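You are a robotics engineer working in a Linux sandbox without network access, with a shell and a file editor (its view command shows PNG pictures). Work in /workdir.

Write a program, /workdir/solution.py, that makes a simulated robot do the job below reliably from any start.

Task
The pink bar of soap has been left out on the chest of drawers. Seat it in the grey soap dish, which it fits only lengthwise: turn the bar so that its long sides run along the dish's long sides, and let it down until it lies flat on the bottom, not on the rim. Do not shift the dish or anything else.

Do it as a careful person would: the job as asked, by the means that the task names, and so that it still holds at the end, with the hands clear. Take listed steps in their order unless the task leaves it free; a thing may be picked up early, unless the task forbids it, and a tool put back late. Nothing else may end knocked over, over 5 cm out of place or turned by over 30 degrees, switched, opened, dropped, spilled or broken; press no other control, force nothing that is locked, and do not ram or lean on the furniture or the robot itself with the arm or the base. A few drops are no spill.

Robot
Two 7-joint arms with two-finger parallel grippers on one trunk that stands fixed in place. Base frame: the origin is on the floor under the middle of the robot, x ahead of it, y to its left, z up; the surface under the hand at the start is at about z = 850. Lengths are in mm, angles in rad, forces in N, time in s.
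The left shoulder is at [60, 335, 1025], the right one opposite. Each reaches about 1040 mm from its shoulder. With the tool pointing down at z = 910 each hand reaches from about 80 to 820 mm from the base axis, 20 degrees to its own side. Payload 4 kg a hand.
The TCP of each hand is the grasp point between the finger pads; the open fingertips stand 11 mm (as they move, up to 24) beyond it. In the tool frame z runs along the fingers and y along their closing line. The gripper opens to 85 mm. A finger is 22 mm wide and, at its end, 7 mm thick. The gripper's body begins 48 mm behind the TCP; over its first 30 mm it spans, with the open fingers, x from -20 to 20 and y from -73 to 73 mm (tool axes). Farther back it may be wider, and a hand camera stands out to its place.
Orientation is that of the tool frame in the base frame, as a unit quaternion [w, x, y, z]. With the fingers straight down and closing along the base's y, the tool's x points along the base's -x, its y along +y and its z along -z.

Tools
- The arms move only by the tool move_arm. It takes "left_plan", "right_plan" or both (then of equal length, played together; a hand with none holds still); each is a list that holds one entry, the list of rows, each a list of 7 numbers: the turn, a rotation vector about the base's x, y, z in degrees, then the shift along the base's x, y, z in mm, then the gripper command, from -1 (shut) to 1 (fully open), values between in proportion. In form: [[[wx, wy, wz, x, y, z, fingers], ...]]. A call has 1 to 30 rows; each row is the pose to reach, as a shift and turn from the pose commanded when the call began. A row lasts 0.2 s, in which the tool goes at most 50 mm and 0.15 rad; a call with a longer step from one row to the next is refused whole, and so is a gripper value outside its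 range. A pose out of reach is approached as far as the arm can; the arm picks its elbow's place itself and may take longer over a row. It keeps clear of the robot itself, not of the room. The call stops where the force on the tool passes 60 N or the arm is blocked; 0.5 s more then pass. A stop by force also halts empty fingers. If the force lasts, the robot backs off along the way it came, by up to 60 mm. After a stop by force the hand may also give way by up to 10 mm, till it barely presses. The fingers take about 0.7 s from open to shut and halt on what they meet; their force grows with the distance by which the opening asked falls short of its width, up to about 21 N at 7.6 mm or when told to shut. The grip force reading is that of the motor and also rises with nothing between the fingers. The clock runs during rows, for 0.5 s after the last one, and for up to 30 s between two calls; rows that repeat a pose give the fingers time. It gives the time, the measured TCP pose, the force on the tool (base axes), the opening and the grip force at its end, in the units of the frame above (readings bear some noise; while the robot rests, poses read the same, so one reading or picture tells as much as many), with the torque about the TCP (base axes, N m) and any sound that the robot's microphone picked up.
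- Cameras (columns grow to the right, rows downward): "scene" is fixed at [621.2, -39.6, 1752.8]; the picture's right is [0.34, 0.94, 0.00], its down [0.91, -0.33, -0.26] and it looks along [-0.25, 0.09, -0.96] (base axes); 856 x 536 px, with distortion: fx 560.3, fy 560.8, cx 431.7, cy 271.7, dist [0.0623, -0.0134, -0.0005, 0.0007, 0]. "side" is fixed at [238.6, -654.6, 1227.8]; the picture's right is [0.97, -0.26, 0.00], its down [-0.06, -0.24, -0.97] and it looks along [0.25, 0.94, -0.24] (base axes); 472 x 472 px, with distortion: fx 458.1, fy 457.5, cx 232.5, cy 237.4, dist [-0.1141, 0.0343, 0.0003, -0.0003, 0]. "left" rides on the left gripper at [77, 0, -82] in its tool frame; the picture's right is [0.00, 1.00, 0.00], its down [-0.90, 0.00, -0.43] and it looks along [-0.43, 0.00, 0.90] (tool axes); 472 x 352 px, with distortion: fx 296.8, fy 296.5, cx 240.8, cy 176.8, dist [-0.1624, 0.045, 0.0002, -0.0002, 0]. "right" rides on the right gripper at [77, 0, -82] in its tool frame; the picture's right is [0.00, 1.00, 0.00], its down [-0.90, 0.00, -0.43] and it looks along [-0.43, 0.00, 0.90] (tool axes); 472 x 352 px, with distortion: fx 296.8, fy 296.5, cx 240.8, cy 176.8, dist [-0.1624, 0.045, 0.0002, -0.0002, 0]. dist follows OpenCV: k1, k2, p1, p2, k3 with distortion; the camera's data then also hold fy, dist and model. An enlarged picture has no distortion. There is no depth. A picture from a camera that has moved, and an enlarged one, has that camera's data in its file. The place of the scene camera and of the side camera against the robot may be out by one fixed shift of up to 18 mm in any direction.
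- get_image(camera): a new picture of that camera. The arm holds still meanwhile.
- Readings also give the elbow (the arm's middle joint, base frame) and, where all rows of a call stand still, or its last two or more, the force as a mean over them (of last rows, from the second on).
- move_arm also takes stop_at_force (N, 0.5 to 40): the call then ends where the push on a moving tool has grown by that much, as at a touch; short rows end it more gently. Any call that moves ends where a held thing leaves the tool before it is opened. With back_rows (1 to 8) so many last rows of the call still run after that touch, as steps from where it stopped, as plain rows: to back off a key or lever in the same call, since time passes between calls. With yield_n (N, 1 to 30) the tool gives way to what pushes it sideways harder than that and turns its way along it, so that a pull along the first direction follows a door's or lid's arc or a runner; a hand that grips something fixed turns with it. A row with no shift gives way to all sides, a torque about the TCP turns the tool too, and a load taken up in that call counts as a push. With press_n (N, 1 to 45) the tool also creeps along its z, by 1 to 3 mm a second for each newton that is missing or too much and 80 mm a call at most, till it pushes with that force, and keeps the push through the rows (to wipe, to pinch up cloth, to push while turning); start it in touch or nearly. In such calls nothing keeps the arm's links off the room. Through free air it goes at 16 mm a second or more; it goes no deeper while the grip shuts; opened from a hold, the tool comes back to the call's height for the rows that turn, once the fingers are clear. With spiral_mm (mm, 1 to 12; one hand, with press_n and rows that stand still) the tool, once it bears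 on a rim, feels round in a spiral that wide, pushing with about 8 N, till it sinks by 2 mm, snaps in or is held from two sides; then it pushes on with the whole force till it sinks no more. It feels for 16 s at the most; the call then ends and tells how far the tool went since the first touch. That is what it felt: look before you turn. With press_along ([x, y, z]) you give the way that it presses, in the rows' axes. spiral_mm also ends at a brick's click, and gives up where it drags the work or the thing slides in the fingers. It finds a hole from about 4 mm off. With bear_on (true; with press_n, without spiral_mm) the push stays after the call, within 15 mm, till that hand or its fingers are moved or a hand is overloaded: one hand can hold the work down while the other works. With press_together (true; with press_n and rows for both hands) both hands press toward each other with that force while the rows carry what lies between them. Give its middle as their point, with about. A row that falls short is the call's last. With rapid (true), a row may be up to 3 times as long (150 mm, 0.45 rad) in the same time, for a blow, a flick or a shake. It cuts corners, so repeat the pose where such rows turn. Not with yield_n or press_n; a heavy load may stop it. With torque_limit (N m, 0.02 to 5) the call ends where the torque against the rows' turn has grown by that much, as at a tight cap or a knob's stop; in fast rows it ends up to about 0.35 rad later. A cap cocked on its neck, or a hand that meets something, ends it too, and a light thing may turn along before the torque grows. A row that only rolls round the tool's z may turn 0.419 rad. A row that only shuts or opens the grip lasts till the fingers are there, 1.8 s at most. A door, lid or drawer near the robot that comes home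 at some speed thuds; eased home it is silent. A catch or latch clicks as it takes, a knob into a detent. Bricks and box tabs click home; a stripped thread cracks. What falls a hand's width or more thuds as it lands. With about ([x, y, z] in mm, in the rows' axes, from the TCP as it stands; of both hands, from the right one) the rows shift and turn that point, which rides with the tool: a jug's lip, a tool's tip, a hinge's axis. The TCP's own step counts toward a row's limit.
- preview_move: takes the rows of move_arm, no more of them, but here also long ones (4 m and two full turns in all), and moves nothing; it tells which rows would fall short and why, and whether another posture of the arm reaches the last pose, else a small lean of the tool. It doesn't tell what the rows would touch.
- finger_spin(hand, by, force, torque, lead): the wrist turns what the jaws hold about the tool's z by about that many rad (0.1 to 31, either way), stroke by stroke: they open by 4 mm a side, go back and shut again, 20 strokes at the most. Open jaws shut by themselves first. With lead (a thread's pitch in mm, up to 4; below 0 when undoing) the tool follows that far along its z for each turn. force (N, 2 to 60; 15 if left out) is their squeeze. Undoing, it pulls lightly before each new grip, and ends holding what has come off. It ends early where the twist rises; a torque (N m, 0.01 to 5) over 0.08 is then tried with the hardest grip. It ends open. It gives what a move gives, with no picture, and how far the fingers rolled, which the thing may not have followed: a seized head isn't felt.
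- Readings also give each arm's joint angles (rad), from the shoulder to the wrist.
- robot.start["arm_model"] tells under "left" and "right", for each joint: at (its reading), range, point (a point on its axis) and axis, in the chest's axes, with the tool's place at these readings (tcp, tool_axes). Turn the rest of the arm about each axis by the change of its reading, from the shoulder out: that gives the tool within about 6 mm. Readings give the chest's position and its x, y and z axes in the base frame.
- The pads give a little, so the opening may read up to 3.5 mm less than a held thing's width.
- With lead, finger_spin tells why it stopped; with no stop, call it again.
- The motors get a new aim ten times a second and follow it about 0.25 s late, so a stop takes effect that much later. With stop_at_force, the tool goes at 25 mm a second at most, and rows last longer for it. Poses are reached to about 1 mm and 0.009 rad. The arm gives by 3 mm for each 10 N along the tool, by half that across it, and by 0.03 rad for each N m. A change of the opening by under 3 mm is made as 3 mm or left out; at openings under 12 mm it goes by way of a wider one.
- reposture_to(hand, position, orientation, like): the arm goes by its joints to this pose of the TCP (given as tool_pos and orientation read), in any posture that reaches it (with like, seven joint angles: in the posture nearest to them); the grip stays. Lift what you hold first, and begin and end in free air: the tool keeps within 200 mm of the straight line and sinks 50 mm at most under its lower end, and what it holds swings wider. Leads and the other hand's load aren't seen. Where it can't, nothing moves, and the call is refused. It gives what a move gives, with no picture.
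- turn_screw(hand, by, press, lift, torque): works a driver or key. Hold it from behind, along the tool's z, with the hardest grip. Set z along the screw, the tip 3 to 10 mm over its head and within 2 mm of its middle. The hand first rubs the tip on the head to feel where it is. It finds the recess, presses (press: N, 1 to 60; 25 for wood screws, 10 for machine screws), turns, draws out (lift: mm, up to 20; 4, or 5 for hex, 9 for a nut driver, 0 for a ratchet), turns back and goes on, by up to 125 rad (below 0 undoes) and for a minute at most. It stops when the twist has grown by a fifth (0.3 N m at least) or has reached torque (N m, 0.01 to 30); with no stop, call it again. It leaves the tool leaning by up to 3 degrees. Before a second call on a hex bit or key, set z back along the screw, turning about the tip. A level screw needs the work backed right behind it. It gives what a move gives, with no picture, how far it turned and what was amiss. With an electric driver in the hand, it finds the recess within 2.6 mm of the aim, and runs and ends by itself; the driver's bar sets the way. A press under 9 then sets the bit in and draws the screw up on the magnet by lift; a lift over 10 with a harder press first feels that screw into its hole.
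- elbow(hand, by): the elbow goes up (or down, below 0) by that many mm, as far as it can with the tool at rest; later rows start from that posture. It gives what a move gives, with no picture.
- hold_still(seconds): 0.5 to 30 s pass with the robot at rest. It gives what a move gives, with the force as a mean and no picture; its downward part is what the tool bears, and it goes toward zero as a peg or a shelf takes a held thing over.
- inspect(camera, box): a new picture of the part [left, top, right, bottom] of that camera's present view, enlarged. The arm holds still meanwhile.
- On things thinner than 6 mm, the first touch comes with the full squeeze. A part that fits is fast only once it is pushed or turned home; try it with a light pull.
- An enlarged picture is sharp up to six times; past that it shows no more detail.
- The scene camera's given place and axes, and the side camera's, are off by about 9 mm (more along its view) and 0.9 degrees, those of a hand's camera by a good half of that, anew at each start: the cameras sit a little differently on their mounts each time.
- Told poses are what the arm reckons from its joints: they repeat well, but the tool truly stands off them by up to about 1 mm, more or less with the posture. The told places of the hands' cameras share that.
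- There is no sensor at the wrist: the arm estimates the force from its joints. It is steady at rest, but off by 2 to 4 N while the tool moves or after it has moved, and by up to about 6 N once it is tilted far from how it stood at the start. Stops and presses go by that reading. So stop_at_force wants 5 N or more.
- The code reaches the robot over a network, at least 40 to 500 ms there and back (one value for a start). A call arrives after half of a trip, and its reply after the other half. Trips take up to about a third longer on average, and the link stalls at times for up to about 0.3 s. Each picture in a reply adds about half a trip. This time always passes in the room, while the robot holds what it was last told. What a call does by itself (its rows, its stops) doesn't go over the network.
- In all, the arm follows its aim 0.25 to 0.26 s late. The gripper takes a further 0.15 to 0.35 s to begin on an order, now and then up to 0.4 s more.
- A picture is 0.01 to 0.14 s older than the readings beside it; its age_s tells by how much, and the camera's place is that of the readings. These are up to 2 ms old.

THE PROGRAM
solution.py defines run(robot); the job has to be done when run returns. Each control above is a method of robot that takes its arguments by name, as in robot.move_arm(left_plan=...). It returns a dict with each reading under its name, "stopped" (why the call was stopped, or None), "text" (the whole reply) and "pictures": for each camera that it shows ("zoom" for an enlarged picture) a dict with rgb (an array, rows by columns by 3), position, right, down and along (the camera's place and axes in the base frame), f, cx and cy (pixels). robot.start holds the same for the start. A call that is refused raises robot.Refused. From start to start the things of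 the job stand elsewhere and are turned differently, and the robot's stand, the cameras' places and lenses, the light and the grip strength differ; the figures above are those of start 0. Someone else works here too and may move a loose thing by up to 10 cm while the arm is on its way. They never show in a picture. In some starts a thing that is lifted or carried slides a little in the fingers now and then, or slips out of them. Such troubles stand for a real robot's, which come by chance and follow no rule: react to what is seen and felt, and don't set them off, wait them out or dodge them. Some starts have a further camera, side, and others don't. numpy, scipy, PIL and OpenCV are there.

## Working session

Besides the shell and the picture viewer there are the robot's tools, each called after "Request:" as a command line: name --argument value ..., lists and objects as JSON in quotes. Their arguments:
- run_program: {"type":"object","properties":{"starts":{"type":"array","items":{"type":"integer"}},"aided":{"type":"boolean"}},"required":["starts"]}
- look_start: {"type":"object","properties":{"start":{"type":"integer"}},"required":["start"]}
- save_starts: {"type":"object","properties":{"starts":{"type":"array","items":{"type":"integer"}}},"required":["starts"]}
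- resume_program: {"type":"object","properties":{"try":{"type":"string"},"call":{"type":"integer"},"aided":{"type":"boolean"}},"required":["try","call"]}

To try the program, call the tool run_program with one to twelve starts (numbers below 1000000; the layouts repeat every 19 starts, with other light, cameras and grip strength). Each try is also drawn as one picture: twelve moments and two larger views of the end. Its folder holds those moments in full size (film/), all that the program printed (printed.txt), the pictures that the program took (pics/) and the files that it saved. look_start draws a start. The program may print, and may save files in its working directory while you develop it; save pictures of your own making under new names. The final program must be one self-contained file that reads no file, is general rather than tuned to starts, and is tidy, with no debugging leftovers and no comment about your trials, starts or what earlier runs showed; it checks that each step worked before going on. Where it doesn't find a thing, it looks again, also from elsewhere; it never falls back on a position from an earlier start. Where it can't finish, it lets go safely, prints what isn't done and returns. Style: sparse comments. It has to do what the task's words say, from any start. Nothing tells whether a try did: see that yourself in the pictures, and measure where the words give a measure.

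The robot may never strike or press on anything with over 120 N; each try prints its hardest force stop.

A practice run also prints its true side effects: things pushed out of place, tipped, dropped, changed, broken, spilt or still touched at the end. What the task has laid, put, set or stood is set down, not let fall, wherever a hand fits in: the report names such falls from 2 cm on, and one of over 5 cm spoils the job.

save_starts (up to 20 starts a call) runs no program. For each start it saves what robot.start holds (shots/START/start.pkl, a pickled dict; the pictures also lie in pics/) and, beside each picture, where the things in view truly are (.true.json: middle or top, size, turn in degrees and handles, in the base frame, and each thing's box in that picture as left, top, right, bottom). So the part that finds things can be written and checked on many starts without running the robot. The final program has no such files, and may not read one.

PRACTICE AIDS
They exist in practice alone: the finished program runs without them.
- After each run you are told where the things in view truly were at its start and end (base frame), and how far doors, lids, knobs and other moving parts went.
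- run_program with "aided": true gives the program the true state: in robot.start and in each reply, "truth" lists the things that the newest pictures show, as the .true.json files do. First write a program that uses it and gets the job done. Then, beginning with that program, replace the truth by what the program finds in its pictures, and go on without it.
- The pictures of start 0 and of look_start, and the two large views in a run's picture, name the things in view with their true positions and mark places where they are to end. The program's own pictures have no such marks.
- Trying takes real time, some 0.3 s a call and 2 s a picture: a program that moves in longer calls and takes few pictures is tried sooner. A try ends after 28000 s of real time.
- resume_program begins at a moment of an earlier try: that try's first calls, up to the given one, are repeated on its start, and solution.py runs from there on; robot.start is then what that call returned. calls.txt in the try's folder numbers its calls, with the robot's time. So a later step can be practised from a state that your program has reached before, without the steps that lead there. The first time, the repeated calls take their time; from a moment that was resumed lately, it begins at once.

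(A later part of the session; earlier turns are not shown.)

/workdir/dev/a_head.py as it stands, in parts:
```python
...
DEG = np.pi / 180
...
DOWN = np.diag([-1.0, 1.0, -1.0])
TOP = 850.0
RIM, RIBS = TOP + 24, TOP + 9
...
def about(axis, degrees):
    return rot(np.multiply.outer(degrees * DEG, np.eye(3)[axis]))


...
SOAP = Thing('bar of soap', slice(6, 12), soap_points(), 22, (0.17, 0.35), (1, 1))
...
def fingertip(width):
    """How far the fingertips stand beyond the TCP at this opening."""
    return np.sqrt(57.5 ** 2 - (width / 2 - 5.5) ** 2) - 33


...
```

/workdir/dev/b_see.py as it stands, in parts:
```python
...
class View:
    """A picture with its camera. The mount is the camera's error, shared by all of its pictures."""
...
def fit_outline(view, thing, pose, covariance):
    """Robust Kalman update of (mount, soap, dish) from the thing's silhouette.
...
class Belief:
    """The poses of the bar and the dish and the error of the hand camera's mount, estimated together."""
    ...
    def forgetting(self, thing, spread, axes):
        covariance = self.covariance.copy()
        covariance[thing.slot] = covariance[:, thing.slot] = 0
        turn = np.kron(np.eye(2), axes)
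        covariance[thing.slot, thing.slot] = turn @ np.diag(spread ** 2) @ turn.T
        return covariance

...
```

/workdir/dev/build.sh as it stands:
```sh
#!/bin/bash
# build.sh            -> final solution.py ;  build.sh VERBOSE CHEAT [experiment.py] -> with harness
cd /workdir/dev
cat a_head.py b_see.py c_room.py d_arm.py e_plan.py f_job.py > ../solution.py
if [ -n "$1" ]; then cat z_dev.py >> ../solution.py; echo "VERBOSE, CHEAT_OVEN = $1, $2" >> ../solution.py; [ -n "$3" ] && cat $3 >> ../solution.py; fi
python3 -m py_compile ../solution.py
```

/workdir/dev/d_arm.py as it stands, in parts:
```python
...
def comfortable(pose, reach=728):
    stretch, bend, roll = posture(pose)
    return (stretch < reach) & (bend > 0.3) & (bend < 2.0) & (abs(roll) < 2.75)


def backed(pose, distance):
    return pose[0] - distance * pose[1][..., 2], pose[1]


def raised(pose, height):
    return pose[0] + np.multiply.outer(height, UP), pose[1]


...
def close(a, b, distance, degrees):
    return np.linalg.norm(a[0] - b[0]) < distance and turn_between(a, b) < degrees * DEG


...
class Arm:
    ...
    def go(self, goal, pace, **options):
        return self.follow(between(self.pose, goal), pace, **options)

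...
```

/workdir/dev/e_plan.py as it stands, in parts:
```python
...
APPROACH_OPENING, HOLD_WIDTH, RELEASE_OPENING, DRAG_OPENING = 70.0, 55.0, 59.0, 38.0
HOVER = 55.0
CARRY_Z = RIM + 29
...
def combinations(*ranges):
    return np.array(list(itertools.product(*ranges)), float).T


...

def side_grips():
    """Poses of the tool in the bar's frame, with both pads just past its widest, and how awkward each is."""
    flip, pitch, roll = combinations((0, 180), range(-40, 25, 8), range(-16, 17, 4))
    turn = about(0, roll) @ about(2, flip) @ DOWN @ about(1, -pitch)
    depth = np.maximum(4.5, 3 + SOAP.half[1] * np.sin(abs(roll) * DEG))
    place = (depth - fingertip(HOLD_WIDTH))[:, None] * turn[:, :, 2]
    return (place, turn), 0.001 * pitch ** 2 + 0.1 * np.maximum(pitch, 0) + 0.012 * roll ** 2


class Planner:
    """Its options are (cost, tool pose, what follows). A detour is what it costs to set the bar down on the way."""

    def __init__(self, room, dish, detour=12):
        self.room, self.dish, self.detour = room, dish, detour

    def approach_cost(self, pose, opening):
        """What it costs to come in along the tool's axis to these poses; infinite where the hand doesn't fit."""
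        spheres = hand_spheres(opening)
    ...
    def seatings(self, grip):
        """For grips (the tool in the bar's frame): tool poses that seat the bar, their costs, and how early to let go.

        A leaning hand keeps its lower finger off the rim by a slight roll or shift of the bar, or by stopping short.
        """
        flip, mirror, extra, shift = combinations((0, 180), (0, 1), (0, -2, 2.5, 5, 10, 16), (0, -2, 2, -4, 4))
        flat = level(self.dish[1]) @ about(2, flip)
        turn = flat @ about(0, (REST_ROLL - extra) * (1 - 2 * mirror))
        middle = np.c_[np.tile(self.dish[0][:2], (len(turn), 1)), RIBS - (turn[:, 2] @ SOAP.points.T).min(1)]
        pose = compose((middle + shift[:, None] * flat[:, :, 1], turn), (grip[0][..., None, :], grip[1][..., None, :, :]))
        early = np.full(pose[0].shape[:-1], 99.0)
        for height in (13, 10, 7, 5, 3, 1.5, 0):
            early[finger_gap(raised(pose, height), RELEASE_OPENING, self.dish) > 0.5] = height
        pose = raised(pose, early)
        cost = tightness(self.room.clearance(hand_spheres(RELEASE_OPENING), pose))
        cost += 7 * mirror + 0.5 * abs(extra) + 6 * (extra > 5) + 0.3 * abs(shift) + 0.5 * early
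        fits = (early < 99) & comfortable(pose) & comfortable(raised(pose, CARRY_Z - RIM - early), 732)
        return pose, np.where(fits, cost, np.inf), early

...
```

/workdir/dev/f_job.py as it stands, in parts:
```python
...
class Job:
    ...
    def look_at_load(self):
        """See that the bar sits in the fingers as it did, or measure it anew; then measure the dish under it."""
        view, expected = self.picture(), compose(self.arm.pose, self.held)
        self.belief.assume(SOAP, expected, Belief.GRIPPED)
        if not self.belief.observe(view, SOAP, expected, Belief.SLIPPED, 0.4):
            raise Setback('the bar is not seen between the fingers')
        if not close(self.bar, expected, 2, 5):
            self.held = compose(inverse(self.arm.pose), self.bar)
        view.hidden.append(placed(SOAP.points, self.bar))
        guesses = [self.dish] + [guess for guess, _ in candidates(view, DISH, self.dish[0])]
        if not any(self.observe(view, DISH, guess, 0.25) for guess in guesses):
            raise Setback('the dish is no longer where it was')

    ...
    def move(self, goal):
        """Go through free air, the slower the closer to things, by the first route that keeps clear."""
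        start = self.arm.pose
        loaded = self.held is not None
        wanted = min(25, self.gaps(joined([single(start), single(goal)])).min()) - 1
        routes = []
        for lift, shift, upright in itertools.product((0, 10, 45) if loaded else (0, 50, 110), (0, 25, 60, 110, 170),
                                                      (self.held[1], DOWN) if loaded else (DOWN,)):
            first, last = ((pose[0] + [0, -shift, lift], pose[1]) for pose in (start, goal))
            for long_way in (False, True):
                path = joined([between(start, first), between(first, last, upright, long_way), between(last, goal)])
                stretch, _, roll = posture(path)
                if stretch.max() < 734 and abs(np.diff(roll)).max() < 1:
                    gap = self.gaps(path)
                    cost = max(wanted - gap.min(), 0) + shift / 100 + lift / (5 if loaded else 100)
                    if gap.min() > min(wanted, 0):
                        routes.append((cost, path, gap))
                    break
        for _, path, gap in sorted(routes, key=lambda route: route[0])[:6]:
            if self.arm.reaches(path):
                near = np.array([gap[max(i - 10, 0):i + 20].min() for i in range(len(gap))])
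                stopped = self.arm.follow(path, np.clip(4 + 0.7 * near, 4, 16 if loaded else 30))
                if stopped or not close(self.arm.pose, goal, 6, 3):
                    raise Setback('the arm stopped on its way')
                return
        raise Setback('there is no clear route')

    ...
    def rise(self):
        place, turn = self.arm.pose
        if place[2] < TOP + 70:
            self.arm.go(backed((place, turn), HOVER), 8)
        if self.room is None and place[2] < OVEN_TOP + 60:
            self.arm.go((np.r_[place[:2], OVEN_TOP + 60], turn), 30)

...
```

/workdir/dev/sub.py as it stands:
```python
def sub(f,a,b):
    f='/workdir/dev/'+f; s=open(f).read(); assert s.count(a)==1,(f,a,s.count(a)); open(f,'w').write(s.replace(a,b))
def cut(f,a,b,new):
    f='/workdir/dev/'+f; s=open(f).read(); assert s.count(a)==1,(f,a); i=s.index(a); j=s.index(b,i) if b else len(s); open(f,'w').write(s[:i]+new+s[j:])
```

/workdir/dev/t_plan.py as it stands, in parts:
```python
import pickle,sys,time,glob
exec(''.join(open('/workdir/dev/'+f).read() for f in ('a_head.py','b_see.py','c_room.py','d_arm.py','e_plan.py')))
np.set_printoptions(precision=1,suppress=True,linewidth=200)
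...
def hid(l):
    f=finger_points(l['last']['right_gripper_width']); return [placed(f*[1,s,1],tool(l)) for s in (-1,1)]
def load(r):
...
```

View /workdir/dev/m.png

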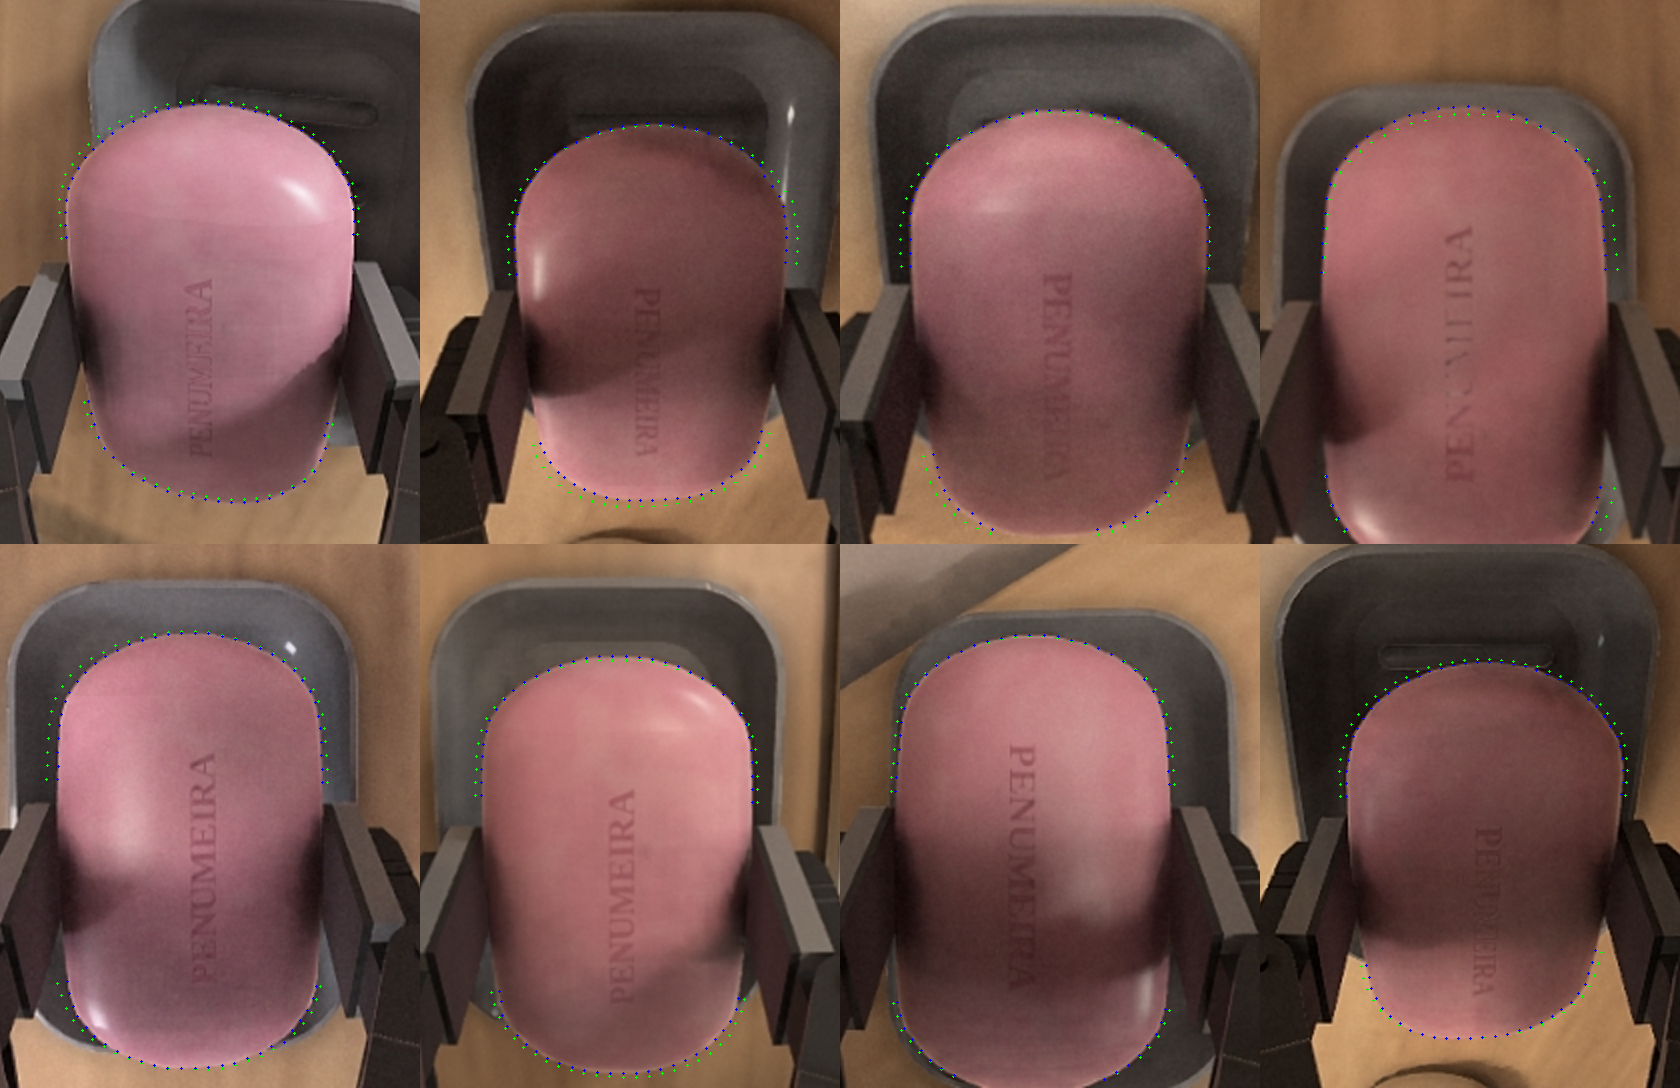

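```bash
cd /workdir; cat > /tmp/t6.py <<'E'
import sys; sys.path.insert(0,'dev')
from t_plan import *
for r in sys.argv[1:]:
    L=pickle.load(open(r+'/log.pkl','rb'))
    k=[i for i,l in enumerate(L) if l['held'] is not None and l['tag'].startswith('right')][0]
    l=L[k-1]; exp=l['fits'][-1][2]
    v=View(l['pic'],L[k]['mount'],hid(l)); B=Belief(); B.covariance[:6,:6]=np.diag(np.r_[.3,.3,.5,[.1*DEG]*3]**2)
    t=[t for t in l['truth'] if t['name']=='bar of soap'][0]
    out=[]
    for sp in (B.GRIPPED,B.SLIPPED):
        ch,cov,vis,fit=fit_outline(v,SOAP,exp,B.forgetting(SOAP,sp,exp[1])); out.append(f"{ch[6:9]@exp[1]} {ch[9:12]@exp[1]/DEG} vis {vis:.2f} fit {fit:.2f}")
    print(r[5:],l['tag'],(exp[0]-t['centre'])@exp[1],*out,sep=' | ')
E
python3 /tmp/t6.py runs/013_* runs/012_start3 runs/012_start7; for s in 26 6 8; do grep -B4 -A3 'pick t' runs/013_start$s/full.txt | cut -c1-130; done
```

```text
013_start24 | right22 | [ 0.6 -0.5  0.3] | [ 0.  -0.   0.1] [-0.5 -0.3 -0.1] vis 0.99 fit 0.99 | [ 0.1 -0.   0.2] [-0.7 -0.4 -0.1] vis 0.99 fit 0.99
013_start26 | right49 | [-1.2 -0.5  0.6] | [-0. -0.  0.] [-0.1  0.1  0. ] vis 1.00 fit 1.00 | [-0.  -0.   0.1] [-0.1  0.2  0. ] vis 1.00 fit 1.00
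013_start4 | right27 | [1.  0.2 0.4] | [-0.   0.   0.1] [-0.4  0.   0.2] vis 0.92 fit 0.89 | [-0.   0.   0.1] [-0.4  0.1  0.2] vis 0.92 fit 0.88
013_start6 | right29 | [-3.5  0.8 -0.3] | [-0.   0.  -0.1] [-0.1 -0.2 -0.3] vis 0.79 fit 0.79 | [-0.   0.  -0.2] [-0.1 -0.6 -0.4] vis 0.80 fit 0.80
013_start8 | right51 | [ 1.  -0.3  0.6] | [-0.  0.  0.] [ 1.3 -0.5 -0.2] vis 1.00 fit 0.93 | [-0.1 -0.   0.1] [ 1.1 -1.  -0.2] vis 1.00 fit 0.92
013_start9 | right22 | [ 0.7 -0.  -0.5] | [-0.  -0.  -0.1] [-1.3 -0.3  0.2] vis 0.92 fit 0.92 | [-0.1 -0.  -0.1] [-1.4 -0.5  0.2] vis 0.94 fit 0.94
012_start3 | right26 | [-0.6  0.3  0.5] | [ 0.1 -0.  -0. ] [0.3 0.4 0.1] vis 0.88 fit 0.88 | [ 0.2 -0.   0.1] [0.3 1.2 0.1] vis 0.88 fit 0.88
012_start7 | right52 | [0.2 0.2 0.6] | [-0.1 -0.   0.1] [ 0.2  0.3 -0. ] vis 1.00 fit 1.00 | [-0.1 -0.   0.3] [ 0.1  0.4 -0. ] vis 1.00 fit 1.00
    right49 soap err [-1.3 -0.3  0.6] 0.4 roll 5.8 pitch 0.1 /11 z 865
      mv 50 59.9 [633.9, 130.9, 880.6] [-0.2, -1.2, 0.9] 54.0  q7 2.37/2.38
    # held true [-0.5  0.7 16.4] est [ 0.5 -0.  15.3] [635 134 902] y-9 t11 dish [555  44 862] y106 t0
      mv 51 61.5 [634.0, 130.5, 918.0] [0.7, 2.1, 0.3] 54.0  q7 2.36/2.36
  pick t62 w 54.0 [635 134 902] y-9 t11 [555  44 862] y106 t0
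    # held true [ 0.   0.2 17.6] est [ 0.5 -0.  15.3] [554  44 901] y-74 t3 dish [555  44 862] y106 t0
      mv 53 67.3 [554.3, 44.1, 918.6] [0.5, -1.6, -0.3] 53.3  q7 1.29/1.21
    right54 soap err [ 0.1 -1.6 -3.4] 1.0 roll -5.4 pitch 4.9 /3 z 901
    right29 soap err [-1.9 -3.1 -0.3] -0.8 roll -1.7 pitch -0.0 /0 z 865
      mv 30 29.3 [508.3, 309.8, 878.4] [-0.1, 2.8, 1.1] 54.3  q7 0.73/0.61
    # held true [ 2.3  0.4 17.6] est [-1.   0.  15.5] [511 320 902] y72 t0 dish [660 150 862] y90 t0
      mv 31 30.9 [507.6, 309.3, 915.8] [1.5, 1.2, -2.6] 54.3  q7 0.68/0.56
  pick t31 w 54.3 [511 320 902] y72 t0 [660 150 862] y90 t0
    # held true [ 2.3 -0.2 17.5] est [-1.   0.  15.5] [662 153 903] y91 t3 dish [660 150 862] y90 t0
      mv 33 35.6 [662.0, 141.8, 916.7] [1.2, 2.6, -0.2] 54.3  q7 1.27/1.26
    right34 soap err [-0.2 -3.3 -1. ] -0.4 roll -6.1 pitch -0.4 /3 z 903
    right51 soap err [1.  0.  0.6] 0.3 roll -6.4 pitch 0.2 /11 z 865
      mv 52 59.9 [568.6, 243.6, 880.1] [-1.5, -2.0, 1.5] 54.3  q7 -0.75/-0.82
    # held true [-0.2 -0.1 15.9] est [ 0.1 -0.  15.9] [575 245 902] y14 t10 dish [653 100 862] y90 t0
      mv 53 61.5 [568.8, 243.9, 916.6] [-0.9, -2.2, -2.7] 54.3  q7 -0.72/-0.78
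  pick t62 w 54.3 [575 245 902] y14 t10 [653 100 862] y90 t0
    # held true [ 0.1 -0.2 17.7] est [ 0.1 -0.  15.9] [655 100 901] y90 t8 dish [653 100 862] y90 t0
      mv 55 67.7 [654.8, 92.7, 917.1] [1.0, -2.3, -0.4] 53.6  q7 1.01/1.21
    right56 soap err [ 0.3 -0.3 -1.7] -0.9 roll -5.9 pitch -7.7 /8 z 901
```

```bash
cd /workdir/dev; python3 - <<'E'
from sub import *
cut('e_plan.py','def side_grips():','class Planner:','''def side_grips():
    """Poses of the tool in the bar's frame, with both pads past its widest, and how awkward each is."""
    flip, pitch, roll, bite = combinations((0, 180), range(-40, 25, 8), range(-16, 17, 4), (3.5, 7))
    turn = about(0, roll) @ about(2, flip) @ DOWN @ about(1, -pitch)
    depth = np.maximum(4.5, bite + SOAP.half[1] * np.sin(abs(roll) * DEG))
    place = (depth - fingertip(HOLD_WIDTH))[:, None] * turn[:, :, 2]
    return (place, turn), 0.001 * pitch ** 2 + 0.1 * np.maximum(pitch, 0) + 0.012 * roll ** 2 + 0.9 * (7 - bite)


''')
sub('e_plan.py','''comfortable(raised(pose, CARRY_Z - RIM - early), 732)''','''comfortable(backed(pose, 36 - early), 732)''')
sub('f_job.py','''        if place[2] < TOP + 70:
            self.arm.go(backed((place, turn), HOVER), 8)
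''','''        if place[2] < TOP + 76:
            self.arm.go(backed((place, turn), (place[2] - TOP - 78) / min(turn[2, 2], -0.7)), 8)
''')
sub('f_job.py','if stretch.max() < 734 and','if stretch.max() < max(734, stretch[0] + 1) and')
sub('f_job.py','if not close(self.bar, expected, 2, 5):','if not close(self.bar, expected, 1.5, 4):')
E
cd ..; python3 dev/t_plan.py runs/013_*; dev/build.sh 2 1
```

```text
Traceback (most recent call last):
  File "/workdir/dev/t_plan.py", line 21, in <module>
    views,least,y0,bar,dish,L=load(r); room=Room(views,y0,dish); t=time.time(); P=Planner(room,dish,14); G=P.grasps(bar)
                                                                                                           ~~~~~~~~^^^^^
  File "<string>", line 610, in grasps
  File "<string>", line 605, in grips
  File "<string>", line 599, in seatings
  File "<string>", line 457, in backed
ValueError: operands could not be broadcast together with shapes (324,120) (324,120,3) 
```

Request:
run_program --starts '[10,11,12,13,14,15,16,17,18]' --aided true

```text
start 10: the program ran to its end; ended at 13 s after 14 calls; force stops 0; side effects: none; picture: runs/014_start10/film.png
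truly, at the start (base frame, mm): bar of soap middle [424.0, 156.0, 865.0], turned 100.0 degrees; soap dish middle [578.0, -8.0, 862.0], turned 142.0 degrees; mini oven temperature dial middle [333.0, 259.0, 1042.0], turned to -0.0 degrees (shut 0.0, open 270.0); mini oven timer dial middle [333.0, 259.0, 944.0], turned to 0.0 degrees (shut 0.0, open 270.0); polymer clay bear middle [371.0, -35.0, 857.0], turned -100.0 degrees; small baking tin middle [370.0, 0.0, 857.0], turned 90.0 degrees; polymer clay heart middle [369.0, 35.0, 857.0], turned -100.0 degrees; dial middle [570.0, -130.0, 898.0], turned to 0.0 degrees (shut 0.0, open 355.0); kitchen timer middle [570.0, -130.0, 867.0], turned -90.0 degrees; mini oven door middle [347.0, 479.0, 993.0], turned to -0.0 degrees (shut 0.0, open 88.0)
truly, at the end (base frame, mm): bar of soap middle [424.0, 156.0, 865.0], turned 100.0 degrees; soap dish middle [578.0, -8.0, 862.0], turned 142.0 degrees; mini oven temperature dial middle [333.0, 259.0, 1042.0], turned to -0.0 degrees (shut 0.0, open 270.0); mini oven door middle [347.0, 479.0, 993.0], turned to -0.0 degrees (shut 0.0, open 88.0); mini oven plug middle [788.0, 50.0, 1050.0], turned -90.0 degrees; mini oven timer dial middle [333.0, 259.0, 944.0], turned to 0.0 degrees (shut 0.0, open 270.0); polymer clay heart middle [369.0, 35.0, 857.0], turned -100.0 degrees; dial middle [570.0, -130.0, 898.0], turned to 0.0 degrees (shut 0.0, open 355.0); small baking tin middle [370.0, 0.0, 857.0], turned 90.0 degrees; polymer clay bear middle [371.0, -35.0, 857.0], turned -100.0 degrees; kitchen timer middle [570.0, -130.0, 867.0], turned -90.0 degrees; mini oven cord middle [743.0, 123.0, 890.0]
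truly, parts that move: mini oven temperature dial turns from 0 (shut) to 270 (open) degrees: -0 at the start, -0 to -0 on the way, -0 at the end; mini oven timer dial turns from 0 (shut) to 270 (open) degrees: 0 at the start, 0 to 0 on the way, 0 at the end; dial turns from 0 (shut) to 355 (open) degrees: 0 at the start, 0 to 0 on the way, 0 at the end; mini oven door turns from 0 (shut) to 88 (open) degrees: -0 at the start, -0 to -0 on the way, -0 at the end
Traceback (most recent call last):
  File "solution.py", line 605, in grips
    seats, costs, _ = self.seatings(grips)
                      ~~~~~~~~~~~~~^^^^^^^
  File "solution.py", line 599, in seatings
    fits = (early < 99) & comfortable(pose) & comfortable(backed(pose, 36 - early), 732)
                                                          ~~~~~~^^^^^^^^^^^^^^^^^^
  File "solution.py", line 457, in backed
    return pose[0] - distance * pose[1][..., 2], pose[1]
                     ~~~~~~~~~^~~~~~~~~~~~~~~~~
ValueError: operands could not be broadcast together with shapes (324,120) (324,120,3) 
cpu 4

start 11: the program ran to its end; ended at 14 s after 14 calls; force stops 0; side effects: none; picture: runs/014_start11/film.png
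truly, at the start (base frame, mm): bar of soap middle [381.0, 122.0, 865.0], turned 130.0 degrees; soap dish middle [595.0, -48.0, 862.0], turned 14.0 degrees; mini oven temperature dial middle [333.0, 209.0, 1042.0], turned to -0.0 degrees (shut 0.0, open 270.0); mini oven timer dial middle [333.0, 209.0, 944.0], turned to 0.0 degrees (shut 0.0, open 270.0); polymer clay bear middle [401.0, -115.0, 857.0], turned -100.0 degrees; small baking tin middle [400.0, -80.0, 857.0], turned 90.0 degrees; polymer clay heart middle [399.0, -45.0, 857.0], turned -100.0 degrees; dial middle [600.0, -210.0, 898.0], turned to 0.0 degrees (shut 0.0, open 355.0); mini oven door middle [347.0, 429.0, 993.0], turned to -0.0 degrees (shut 0.0, open 88.0); kitchen timer middle [600.0, -210.0, 867.0], turned -90.0 degrees; mini oven plug middle [788.0, 0.0, 1050.0], turned -90.0 degrees; mini oven cord middle [743.0, 73.0, 890.0]; top chest drawer middle [460.0, 200.0, 721.0], slid to 0.0 (shut 0.0, open 393.0)
truly, at the end (base frame, mm): bar of soap middle [381.0, 122.0, 865.0], turned 130.0 degrees; soap dish middle [595.0, -48.0, 862.0], turned 14.0 degrees; mini oven temperature dial middle [333.0, 209.0, 1042.0], turned to -0.0 degrees (shut 0.0, open 270.0); mini oven door middle [347.0, 429.0, 993.0], turned to -0.0 degrees (shut 0.0, open 88.0); mini oven timer dial middle [333.0, 209.0, 944.0], turned to 0.0 degrees (shut 0.0, open 270.0); mini oven plug middle [788.0, 0.0, 1050.0], turned -90.0 degrees; polymer clay heart middle [399.0, -45.0, 857.0], turned -100.0 degrees; small baking tin middle [400.0, -80.0, 857.0], turned 90.0 degrees; polymer clay bear middle [401.0, -115.0, 857.0], turned -100.0 degrees; mini oven cord middle [743.0, 73.0, 890.0]; dial middle [600.0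, -210.0, 898.0], turned to 0.0 degrees (shut 0.0, open 355.0); kitchen timer middle [600.0, -210.0, 867.0], turned -90.0 degrees
truly, parts that move: mini oven temperature dial turns from 0 (shut) to 270 (open) degrees: -0 at the start, -0 to -0 on the way, -0 at the end; mini oven timer dial turns from 0 (shut) to 270 (open) degrees: 0 at the start, 0 to 0 on the way, 0 at the end; dial turns from 0 (shut) to 355 (open) degrees: 0 at the start, 0 to 0 on the way, 0 at the end; mini oven door turns from 0 (shut) to 88 (open) degrees: -0 at the start, -0 to -0 on the way, -0 at the end; top chest drawer slides from 0 (shut) to 393 (open) mm: 0 at the start, 0 to 0 on the way, 0 at the end
Traceback (most recent call last):
  File "solution.py", line 605, in grips
    seats, costs, _ = self.seatings(grips)
                      ~~~~~~~~~~~~~^^^^^^^
  File "solution.py", line 599, in seatings
    fits = (early < 99) & comfortable(pose) & comfortable(backed(pose, 36 - early), 732)
                                                          ~~~~~~^^^^^^^^^^^^^^^^^^
  File "solution.py", line 457, in backed
    return pose[0] - distance * pose[1][..., 2], pose[1]
                     ~~~~~~~~~^~~~~~~~~~~~~~~~~
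ValueError: operands could not be broadcast together with shapes (324,120) (324,120,3) 
cpu 4

start 12: the program ran to its end; ended at 15 s after 13 calls; force stops 0; side effects: none; picture: runs/014_start12/film.png
truly, at the start (base frame, mm): bar of soap middle [424.0, 98.0, 865.0], turned -149.0 degrees; soap dish middle [582.0, 16.0, 862.0], turned 144.0 degrees; mini oven temperature dial middle [333.0, 209.0, 1042.0], turned to -0.0 degrees (shut 0.0, open 270.0); mini oven timer dial middle [333.0, 209.0, 944.0], turned to 0.0 degrees (shut 0.0, open 270.0); mini oven door middle [347.0, 429.0, 993.0], turned to -0.0 degrees (shut 0.0, open 88.0); polymer clay bear middle [340.0, -85.0, 857.0], turned -100.0 degrees; small baking tin middle [339.0, -50.0, 857.0], turned 90.0 degrees; dial middle [539.0, -180.0, 898.0], turned to 0.0 degrees (shut 0.0, open 355.0); polymer clay heart middle [338.0, -15.0, 857.0], turned -100.0 degrees; kitchen timer middle [539.0, -180.0, 867.0], turned -90.0 degrees; top chest drawer middle [460.0, 200.0, 721.0], slid to 0.0 (shut 0.0, open 393.0)
truly, at the end (base frame, mm): bar of soap middle [424.0, 98.0, 865.0], turned -149.0 degrees; soap dish middle [582.0, 16.0, 862.0], turned 144.0 degrees; mini oven door middle [347.0, 429.0, 993.0], turned to -0.0 degrees (shut 0.0, open 88.0); mini oven temperature dial middle [333.0, 209.0, 1042.0], turned to -0.0 degrees (shut 0.0, open 270.0); dial middle [539.0, -180.0, 898.0], turned to 0.0 degrees (shut 0.0, open 355.0); polymer clay heart middle [338.0, -15.0, 857.0], turned -100.0 degrees; mini oven timer dial middle [333.0, 209.0, 944.0], turned to 0.0 degrees (shut 0.0, open 270.0); kitchen timer middle [539.0, -180.0, 867.0], turned -90.0 degrees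; small baking tin middle [339.0, -50.0, 857.0], turned 90.0 degrees; polymer clay bear middle [340.0, -85.0, 857.0], turned -100.0 degrees; mini oven cord middle [743.0, 73.0, 890.0]
truly, parts that move: mini oven temperature dial turns from 0 (shut) to 270 (open) degrees: -0 at the start, -0 to -0 on the way, -0 at the end; mini oven timer dial turns from 0 (shut) to 270 (open) degrees: 0 at the start, 0 to 0 on the way, 0 at the end; mini oven door turns from 0 (shut) to 88 (open) degrees: -0 at the start, -0 to -0 on the way, -0 at the end; dial turns from 0 (shut) to 355 (open) degrees: 0 at the start, 0 to 0 on the way, 0 at the end; top chest drawer slides from 0 (shut) to 393 (open) mm: 0 at the start, 0 to 0 on the way, 0 at the end
Traceback (most recent call last):
  File "solution.py", line 605, in grips
    seats, costs, _ = self.seatings(grips)
                      ~~~~~~~~~~~~~^^^^^^^
  File "solution.py", line 599, in seatings
    fits = (early < 99) & comfortable(pose) & comfortable(backed(pose, 36 - early), 732)
                                                          ~~~~~~^^^^^^^^^^^^^^^^^^
  File "solution.py", line 457, in backed
    return pose[0] - distance * pose[1][..., 2], pose[1]
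                     ~~~~~~~~~^~~~~~~~~~~~~~~~~
ValueError: operands could not be broadcast together with shapes (324,120) (324,120,3) 
cpu 4

start 13: the program ran to its end; ended at 14 s after 14 calls; force stops 0; side effects: none; picture: runs/014_start13/film.png
truly, at the start (base frame, mm): bar of soap middle [403.0, 73.0, 865.0], turned -49.0 degrees; soap dish middle [567.0, 46.0, 862.0], turned -27.0 degrees; mini oven temperature dial middle [383.0, 158.0, 1042.0], turned to -0.0 degrees (shut 0.0, open 270.0); mini oven door middle [397.0, 379.0, 993.0], turned to -0.0 degrees (shut 0.0, open 88.0); mini oven timer dial middle [383.0, 158.0, 944.0], turned to 0.0 degrees (shut 0.0, open 270.0); polymer clay bear middle [399.0, -135.0, 857.0], turned -100.0 degrees; small baking tin middle [398.0, -100.0, 857.0], turned 90.0 degrees; polymer clay heart middle [397.0, -65.0, 857.0], turned -100.0 degrees; dial middle [598.0, -230.0, 898.0], turned to 0.0 degrees (shut 0.0, open 355.0); kitchen timer middle [598.0, -230.0, 867.0], turned -90.0 degrees; mini oven plug middle [838.0, -50.0, 1050.0], turned -90.0 degrees; mini oven cord middle [793.0, 22.0, 890.0]
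truly, at the end (base frame, mm): bar of soap middle [403.0, 73.0, 865.0], turned -49.0 degrees; soap dish middle [567.0, 46.0, 862.0], turned -27.0 degrees; mini oven temperature dial middle [383.0, 158.0, 1042.0], turned to -0.0 degrees (shut 0.0, open 270.0); mini oven door middle [397.0, 379.0, 993.0], turned to -0.0 degrees (shut 0.0, open 88.0); mini oven timer dial middle [383.0, 158.0, 944.0], turned to 0.0 degrees (shut 0.0, open 270.0); polymer clay heart middle [397.0, -65.0, 857.0], turned -100.0 degrees; small baking tin middle [398.0, -100.0, 857.0], turned 90.0 degrees; polymer clay bear middle [399.0, -135.0, 857.0], turned -100.0 degrees; dial middle [598.0, -230.0, 898.0], turned to 0.0 degrees (shut 0.0, open 355.0); mini oven plug middle [838.0, -50.0, 1050.0], turned -90.0 degrees; kitchen timer middle [598.0, -230.0, 867.0], turned -90.0 degrees; mini oven cord middle [793.0, 22.0, 890.0]
truly, parts that move: mini oven temperature dial turns from 0 (shut) to 270 (open) degrees: -0 at the start, -0 to -0 on the way, -0 at the end; mini oven door turns from 0 (shut) to 88 (open) degrees: -0 at the start, -0 to -0 on the way, -0 at the end; mini oven timer dial turns from 0 (shut) to 270 (open) degrees: 0 at the start, 0 to 0 on the way, 0 at the end; dial turns from 0 (shut) to 355 (open) degrees: 0 at the start, 0 to 0 on the way, 0 at the end
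Traceback (most recent call last):
  File "solution.py", line 605, in grips
    seats, costs, _ = self.seatings(grips)
                      ~~~~~~~~~~~~~^^^^^^^
  File "solution.py", line 599, in seatings
    fits = (early < 99) & comfortable(pose) & comfortable(backed(pose, 36 - early), 732)
                                                          ~~~~~~^^^^^^^^^^^^^^^^^^
  File "solution.py", line 457, in backed
    return pose[0] - distance * pose[1][..., 2], pose[1]
                     ~~~~~~~~~^~~~~~~~~~~~~~~~~
ValueError: operands could not be broadcast together with shapes (324,120) (324,120,3) 
cpu 4

start 14: the program ran to its end; ended at 13 s after 13 calls; force stops 0; side effects: none; picture: runs/014_start14/film.png
truly, at the start (base frame, mm): bar of soap middle [506.0, 113.0, 865.0], turned 10.0 degrees; soap dish middle [578.0, -22.0, 862.0], turned -167.0 degrees; mini oven temperature dial middle [333.0, 258.0, 1042.0], turned to -0.0 degrees (shut 0.0, open 270.0); mini oven timer dial middle [333.0, 258.0, 944.0], turned to 0.0 degrees (shut 0.0, open 270.0); polymer clay bear middle [401.0, -71.0, 857.0], turned -100.0 degrees; small baking tin middle [400.0, -36.0, 857.0], turned 90.0 degrees; polymer clay heart middle [399.0, -1.0, 857.0], turned -100.0 degrees; mini oven door middle [347.0, 479.0, 993.0], turned to -0.0 degrees (shut 0.0, open 88.0); dial middle [600.0, -166.0, 898.0], turned to 0.0 degrees (shut 0.0, open 355.0); kitchen timer middle [600.0, -166.0, 867.0], turned -90.0 degrees
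truly, at the end (base frame, mm): bar of soap middle [506.0, 113.0, 865.0], turned 10.0 degrees; soap dish middle [578.0, -22.0, 862.0], turned -167.0 degrees; mini oven temperature dial middle [333.0, 258.0, 1042.0], turned to -0.0 degrees (shut 0.0, open 270.0); mini oven door middle [347.0, 479.0, 993.0], turned to -0.0 degrees (shut 0.0, open 88.0); mini oven plug middle [788.0, 50.0, 1050.0], turned -90.0 degrees; mini oven timer dial middle [333.0, 258.0, 944.0], turned to 0.0 degrees (shut 0.0, open 270.0); dial middle [600.0, -166.0, 898.0], turned to 0.0 degrees (shut 0.0, open 355.0); polymer clay heart middle [399.0, -1.0, 857.0], turned -100.0 degrees; small baking tin middle [400.0, -36.0, 857.0], turned 90.0 degrees; polymer clay bear middle [401.0, -71.0, 857.0], turned -100.0 degrees; kitchen timer middle [600.0, -166.0, 867.0], turned -90.0 degrees; mini oven cord middle [743.0, 122.0, 890.0]
truly, parts that move: mini oven temperature dial turns from 0 (shut) to 270 (open) degrees: -0 at the start, -0 to -0 on the way, -0 at the end; mini oven timer dial turns from 0 (shut) to 270 (open) degrees: 0 at the start, 0 to 0 on the way, 0 at the end; mini oven door turns from 0 (shut) to 88 (open) degrees: -0 at the start, -0 to -0 on the way, -0 at the end; dial turns from 0 (shut) to 355 (open) degrees: 0 at the start, 0 to 0 on the way, 0 at the end
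Traceback (most recent call last):
  File "solution.py", line 605, in grips
    seats, costs, _ = self.seatings(grips)
                      ~~~~~~~~~~~~~^^^^^^^
  File "solution.py", line 599, in seatings
    fits = (early < 99) & comfortable(pose) & comfortable(backed(pose, 36 - early), 732)
                                                          ~~~~~~^^^^^^^^^^^^^^^^^^
  File "solution.py", line 457, in backed
    return pose[0] - distance * pose[1][..., 2], pose[1]
                     ~~~~~~~~~^~~~~~~~~~~~~~~~~
ValueError: operands could not be broadcast together with shapes (324,120) (324,120,3) 
cpu 4

start 15: the program ran to its end; ended at 18 s after 18 calls; force stops 0; side effects: none; picture: runs/014_start15/film.png
truly, at the start (base frame, mm): bar of soap middle [326.0, 98.0, 865.0], turned 165.0 degrees; soap dish middle [698.0, -99.0, 862.0], turned 25.0 degrees; mini oven temperature dial middle [333.0, 208.0, 1042.0], turned to -0.0 degrees (shut 0.0, open 270.0); mini oven timer dial middle [333.0, 208.0, 944.0], turned to 0.0 degrees (shut 0.0, open 270.0); polymer clay bear middle [401.0, -117.0, 857.0], turned -100.0 degrees; small baking tin middle [400.0, -82.0, 857.0], turned 90.0 degrees; dial middle [600.0, -212.0, 898.0], turned to 0.0 degrees (shut 0.0, open 355.0); polymer clay heart middle [399.0, -47.0, 857.0], turned -100.0 degrees; kitchen timer middle [600.0, -212.0, 867.0], turned -90.0 degrees; mini oven door middle [347.0, 429.0, 993.0], turned to -0.0 degrees (shut 0.0, open 88.0); mini oven plug middle [788.0, 0.0, 1050.0], turned -90.0 degrees
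truly, at the end (base frame, mm): bar of soap middle [326.0, 98.0, 865.0], turned 165.0 degrees; soap dish middle [698.0, -99.0, 862.0], turned 25.0 degrees; mini oven door middle [347.0, 429.0, 993.0], turned to -0.0 degrees (shut 0.0, open 88.0); dial middle [600.0, -212.0, 898.0], turned to 0.0 degrees (shut 0.0, open 355.0); mini oven plug middle [788.0, 0.0, 1050.0], turned -90.0 degrees; mini oven temperature dial middle [333.0, 208.0, 1042.0], turned to -0.0 degrees (shut 0.0, open 270.0); kitchen timer middle [600.0, -212.0, 867.0], turned -90.0 degrees; mini oven timer dial middle [333.0, 208.0, 944.0], turned to 0.0 degrees (shut 0.0, open 270.0); polymer clay bear middle [401.0, -117.0, 857.0], turned -100.0 degrees; small baking tin middle [400.0, -82.0, 857.0], turned 90.0 degrees; polymer clay heart middle [399.0, -47.0, 857.0], turned -100.0 degrees; mini oven cord middle [743.0, 72.0, 890.0]
truly, parts that move: mini oven temperature dial turns from 0 (shut) to 270 (open) degrees: -0 at the start, -0 to -0 on the way, -0 at the end; mini oven timer dial turns from 0 (shut) to 270 (open) degrees: 0 at the start, 0 to 0 on the way, 0 at the end; dial turns from 0 (shut) to 355 (open) degrees: 0 at the start, 0 to 0 on the way, 0 at the end; mini oven door turns from 0 (shut) to 88 (open) degrees: -0 at the start, -0 to -0 on the way, -0 at the end
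Traceback (most recent call last):
  File "solution.py", line 605, in grips
    seats, costs, _ = self.seatings(grips)
                      ~~~~~~~~~~~~~^^^^^^^
  File "solution.py", line 599, in seatings
    fits = (early < 99) & comfortable(pose) & comfortable(backed(pose, 36 - early), 732)
                                                          ~~~~~~^^^^^^^^^^^^^^^^^^
  File "solution.py", line 457, in backed
    return pose[0] - distance * pose[1][..., 2], pose[1]
                     ~~~~~~~~~^~~~~~~~~~~~~~~~~
ValueError: operands could not be broadcast together with shapes (324,120) (324,120,3) 
cpu 4

start 16: the program ran to its end; ended at 15 s after 14 calls; force stops 0; side effects: none; picture: runs/014_start16/film.png
truly, at the start (base frame, mm): bar of soap middle [370.0, 29.0, 865.0], turned 114.0 degrees; soap dish middle [648.0, -30.0, 862.0], turned 177.0 degrees; mini oven temperature dial middle [383.0, 158.0, 1042.0], turned to -0.0 degrees (shut 0.0, open 270.0); mini oven timer dial middle [383.0, 158.0, 944.0], turned to 0.0 degrees (shut 0.0, open 270.0); polymer clay bear middle [499.0, -135.0, 857.0], turned -100.0 degrees; small baking tin middle [498.0, -100.0, 857.0], turned 90.0 degrees; polymer clay heart middle [497.0, -65.0, 857.0], turned -100.0 degrees; mini oven door middle [397.0, 379.0, 993.0], turned to -0.0 degrees (shut 0.0, open 88.0); dial middle [698.0, -230.0, 898.0], turned to 0.0 degrees (shut 0.0, open 355.0); kitchen timer middle [698.0, -230.0, 867.0], turned -90.0 degrees; mini oven plug middle [838.0, -50.0, 1050.0], turned -90.0 degrees
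truly, at the end (base frame, mm): bar of soap middle [370.0, 29.0, 865.0], turned 114.0 degrees; soap dish middle [648.0, -30.0, 862.0], turned 177.0 degrees; mini oven temperature dial middle [383.0, 158.0, 1042.0], turned to -0.0 degrees (shut 0.0, open 270.0); mini oven door middle [397.0, 379.0, 993.0], turned to -0.0 degrees (shut 0.0, open 88.0); polymer clay heart middle [497.0, -65.0, 857.0], turned -100.0 degrees; small baking tin middle [498.0, -100.0, 857.0], turned 90.0 degrees; polymer clay bear middle [499.0, -135.0, 857.0], turned -100.0 degrees; mini oven timer dial middle [383.0, 158.0, 944.0], turned to 0.0 degrees (shut 0.0, open 270.0); mini oven plug middle [838.0, -50.0, 1050.0], turned -90.0 degrees; dial middle [698.0, -230.0, 898.0], turned to 0.0 degrees (shut 0.0, open 355.0); kitchen timer middle [698.0, -230.0, 867.0], turned -90.0 degrees; mini oven cord middle [793.0, 22.0, 890.0]
truly, parts that move: mini oven temperature dial turns from 0 (shut) to 270 (open) degrees: -0 at the start, -0 to -0 on the way, -0 at the end; mini oven timer dial turns from 0 (shut) to 270 (open) degrees: 0 at the start, 0 to 0 on the way, 0 at the end; mini oven door turns from 0 (shut) to 88 (open) degrees: -0 at the start, -0 to -0 on the way, -0 at the end; dial turns from 0 (shut) to 355 (open) degrees: 0 at the start, 0 to 0 on the way, 0 at the end
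Traceback (most recent call last):
  File "solution.py", line 605, in grips
    seats, costs, _ = self.seatings(grips)
                      ~~~~~~~~~~~~~^^^^^^^
  File "solution.py", line 599, in seatings
    fits = (early < 99) & comfortable(pose) & comfortable(backed(pose, 36 - early), 732)
                                                          ~~~~~~^^^^^^^^^^^^^^^^^^
  File "solution.py", line 457, in backed
    return pose[0] - distance * pose[1][..., 2], pose[1]
                     ~~~~~~~~~^~~~~~~~~~~~~~~~~
ValueError: operands could not be broadcast together with shapes (324,120) (324,120,3) 
cpu 4

start 17: the program ran to its end; ended at 14 s after 14 calls; force stops 0; side effects: none; picture: runs/014_start17/film.png
truly, at the start (base frame, mm): bar of soap middle [505.0, 55.0, 865.0], turned 125.0 degrees; soap dish middle [663.0, -103.0, 862.0], turned 94.0 degrees; mini oven temperature dial middle [383.0, 159.0, 1042.0], turned to -0.0 degrees (shut 0.0, open 270.0); mini oven timer dial middle [383.0, 159.0, 944.0], turned to 0.0 degrees (shut 0.0, open 270.0); mini oven door middle [397.0, 379.0, 993.0], turned to -0.0 degrees (shut 0.0, open 88.0); polymer clay bear middle [509.0, -135.0, 857.0], turned -100.0 degrees; small baking tin middle [508.0, -100.0, 857.0], turned 90.0 degrees; polymer clay heart middle [507.0, -65.0, 857.0], turned -100.0 degrees; dial middle [708.0, -230.0, 898.0], turned to 0.0 degrees (shut 0.0, open 355.0); kitchen timer middle [708.0, -230.0, 867.0], turned -90.0 degrees
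truly, at the end (base frame, mm): bar of soap middle [505.0, 55.0, 865.0], turned 125.0 degrees; soap dish middle [663.0, -103.0, 862.0], turned 94.0 degrees; mini oven plug middle [838.0, -50.0, 1050.0], turned -90.0 degrees; mini oven door middle [397.0, 379.0, 993.0], turned to -0.0 degrees (shut 0.0, open 88.0); mini oven temperature dial middle [383.0, 159.0, 1042.0], turned to -0.0 degrees (shut 0.0, open 270.0); polymer clay heart middle [507.0, -65.0, 857.0], turned -100.0 degrees; small baking tin middle [508.0, -100.0, 857.0], turned 90.0 degrees; polymer clay bear middle [509.0, -135.0, 857.0], turned -100.0 degrees; mini oven cord middle [793.0, 23.0, 890.0]; dial middle [708.0, -230.0, 898.0], turned to 0.0 degrees (shut 0.0, open 355.0); mini oven timer dial middle [383.0, 159.0, 944.0], turned to 0.0 degrees (shut 0.0, open 270.0); kitchen timer middle [708.0, -230.0, 867.0], turned -90.0 degrees
truly, parts that move: mini oven temperature dial turns from 0 (shut) to 270 (open) degrees: -0 at the start, -0 to -0 on the way, -0 at the end; mini oven timer dial turns from 0 (shut) to 270 (open) degrees: 0 at the start, 0 to 0 on the way, 0 at the end; mini oven door turns from 0 (shut) to 88 (open) degrees: -0 at the start, -0 to -0 on the way, -0 at the end; dial turns from 0 (shut) to 355 (open) degrees: 0 at the start, 0 to 0 on the way, 0 at the end
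Traceback (most recent call last):
  File "solution.py", line 605, in grips
    seats, costs, _ = self.seatings(grips)
                      ~~~~~~~~~~~~~^^^^^^^
  File "solution.py", line 599, in seatings
    fits = (early < 99) & comfortable(pose) & comfortable(backed(pose, 36 - early), 732)
                                                          ~~~~~~^^^^^^^^^^^^^^^^^^
  File "solution.py", line 457, in backed
    return pose[0] - distance * pose[1][..., 2], pose[1]
                     ~~~~~~~~~^~~~~~~~~~~~~~~~~
ValueError: operands could not be broadcast together with shapes (324,120) (324,120,3) 
cpu 4

start 18: the program ran to its end; ended at 13 s after 14 calls; force stops 0; side effects: none; picture: runs/014_start18/film.png
truly, at the start (base frame, mm): bar of soap middle [572.0, 102.0, 865.0], turned -4.0 degrees; soap dish middle [601.0, -12.0, 862.0], turned 103.0 degrees; mini oven temperature dial middle [333.0, 209.0, 1042.0], turned to -0.0 degrees (shut 0.0, open 270.0); mini oven timer dial middle [333.0, 209.0, 944.0], turned to 0.0 degrees (shut 0.0, open 270.0); dial middle [600.0, -156.0, 898.0], turned to 0.0 degrees (shut 0.0, open 355.0); polymer clay bear middle [401.0, -61.0, 857.0], turned -100.0 degrees; small baking tin middle [400.0, -26.0, 857.0], turned 90.0 degrees; kitchen timer middle [600.0, -156.0, 867.0], turned -90.0 degrees; polymer clay heart middle [399.0, 9.0, 857.0], turned -100.0 degrees; mini oven door middle [347.0, 429.0, 993.0], turned to -0.0 degrees (shut 0.0, open 88.0); mini oven plug middle [788.0, 0.0, 1050.0], turned -90.0 degrees
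truly, at the end (base frame, mm): bar of soap middle [572.0, 102.0, 865.0], turned -4.0 degrees; soap dish middle [601.0, -12.0, 862.0], turned 103.0 degrees; mini oven plug middle [788.0, 0.0, 1050.0], turned -90.0 degrees; mini oven door middle [347.0, 429.0, 993.0], turned to -0.0 degrees (shut 0.0, open 88.0); mini oven temperature dial middle [333.0, 209.0, 1042.0], turned to -0.0 degrees (shut 0.0, open 270.0); dial middle [600.0, -156.0, 898.0], turned to 0.0 degrees (shut 0.0, open 355.0); mini oven cord middle [743.0, 73.0, 890.0]; kitchen timer middle [600.0, -156.0, 867.0], turned -90.0 degrees; polymer clay heart middle [399.0, 9.0, 857.0], turned -100.0 degrees; mini oven timer dial middle [333.0, 209.0, 944.0], turned to 0.0 degrees (shut 0.0, open 270.0); small baking tin middle [400.0, -26.0, 857.0], turned 90.0 degrees; polymer clay bear middle [401.0, -61.0, 857.0], turned -100.0 degrees
truly, parts that move: mini oven temperature dial turns from 0 (shut) to 270 (open) degrees: -0 at the start, -0 to -0 on the way, -0 at the end; mini oven timer dial turns from 0 (shut) to 270 (open) degrees: 0 at the start, 0 to 0 on the way, 0 at the end; dial turns from 0 (shut) to 355 (open) degrees: 0 at the start, 0 to 0 on the way, 0 at the end; mini oven door turns from 0 (shut) to 88 (open) degrees: -0 at the start, -0 to -0 on the way, -0 at the end
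Traceback (most recent call last):
  File "solution.py", line 605, in grips
    seats, costs, _ = self.seatings(grips)
                      ~~~~~~~~~~~~~^^^^^^^
  File "solution.py", line 599, in seatings
    fits = (early < 99) & comfortable(pose) & comfortable(backed(pose, 36 - early), 732)
                                                          ~~~~~~^^^^^^^^^^^^^^^^^^
  File "solution.py", line 457, in backed
    return pose[0] - distance * pose[1][..., 2], pose[1]
                     ~~~~~~~~~^~~~~~~~~~~~~~~~~
ValueError: operands could not be broadcast together with shapes (324,120) (324,120,3) 
cpu 4
```

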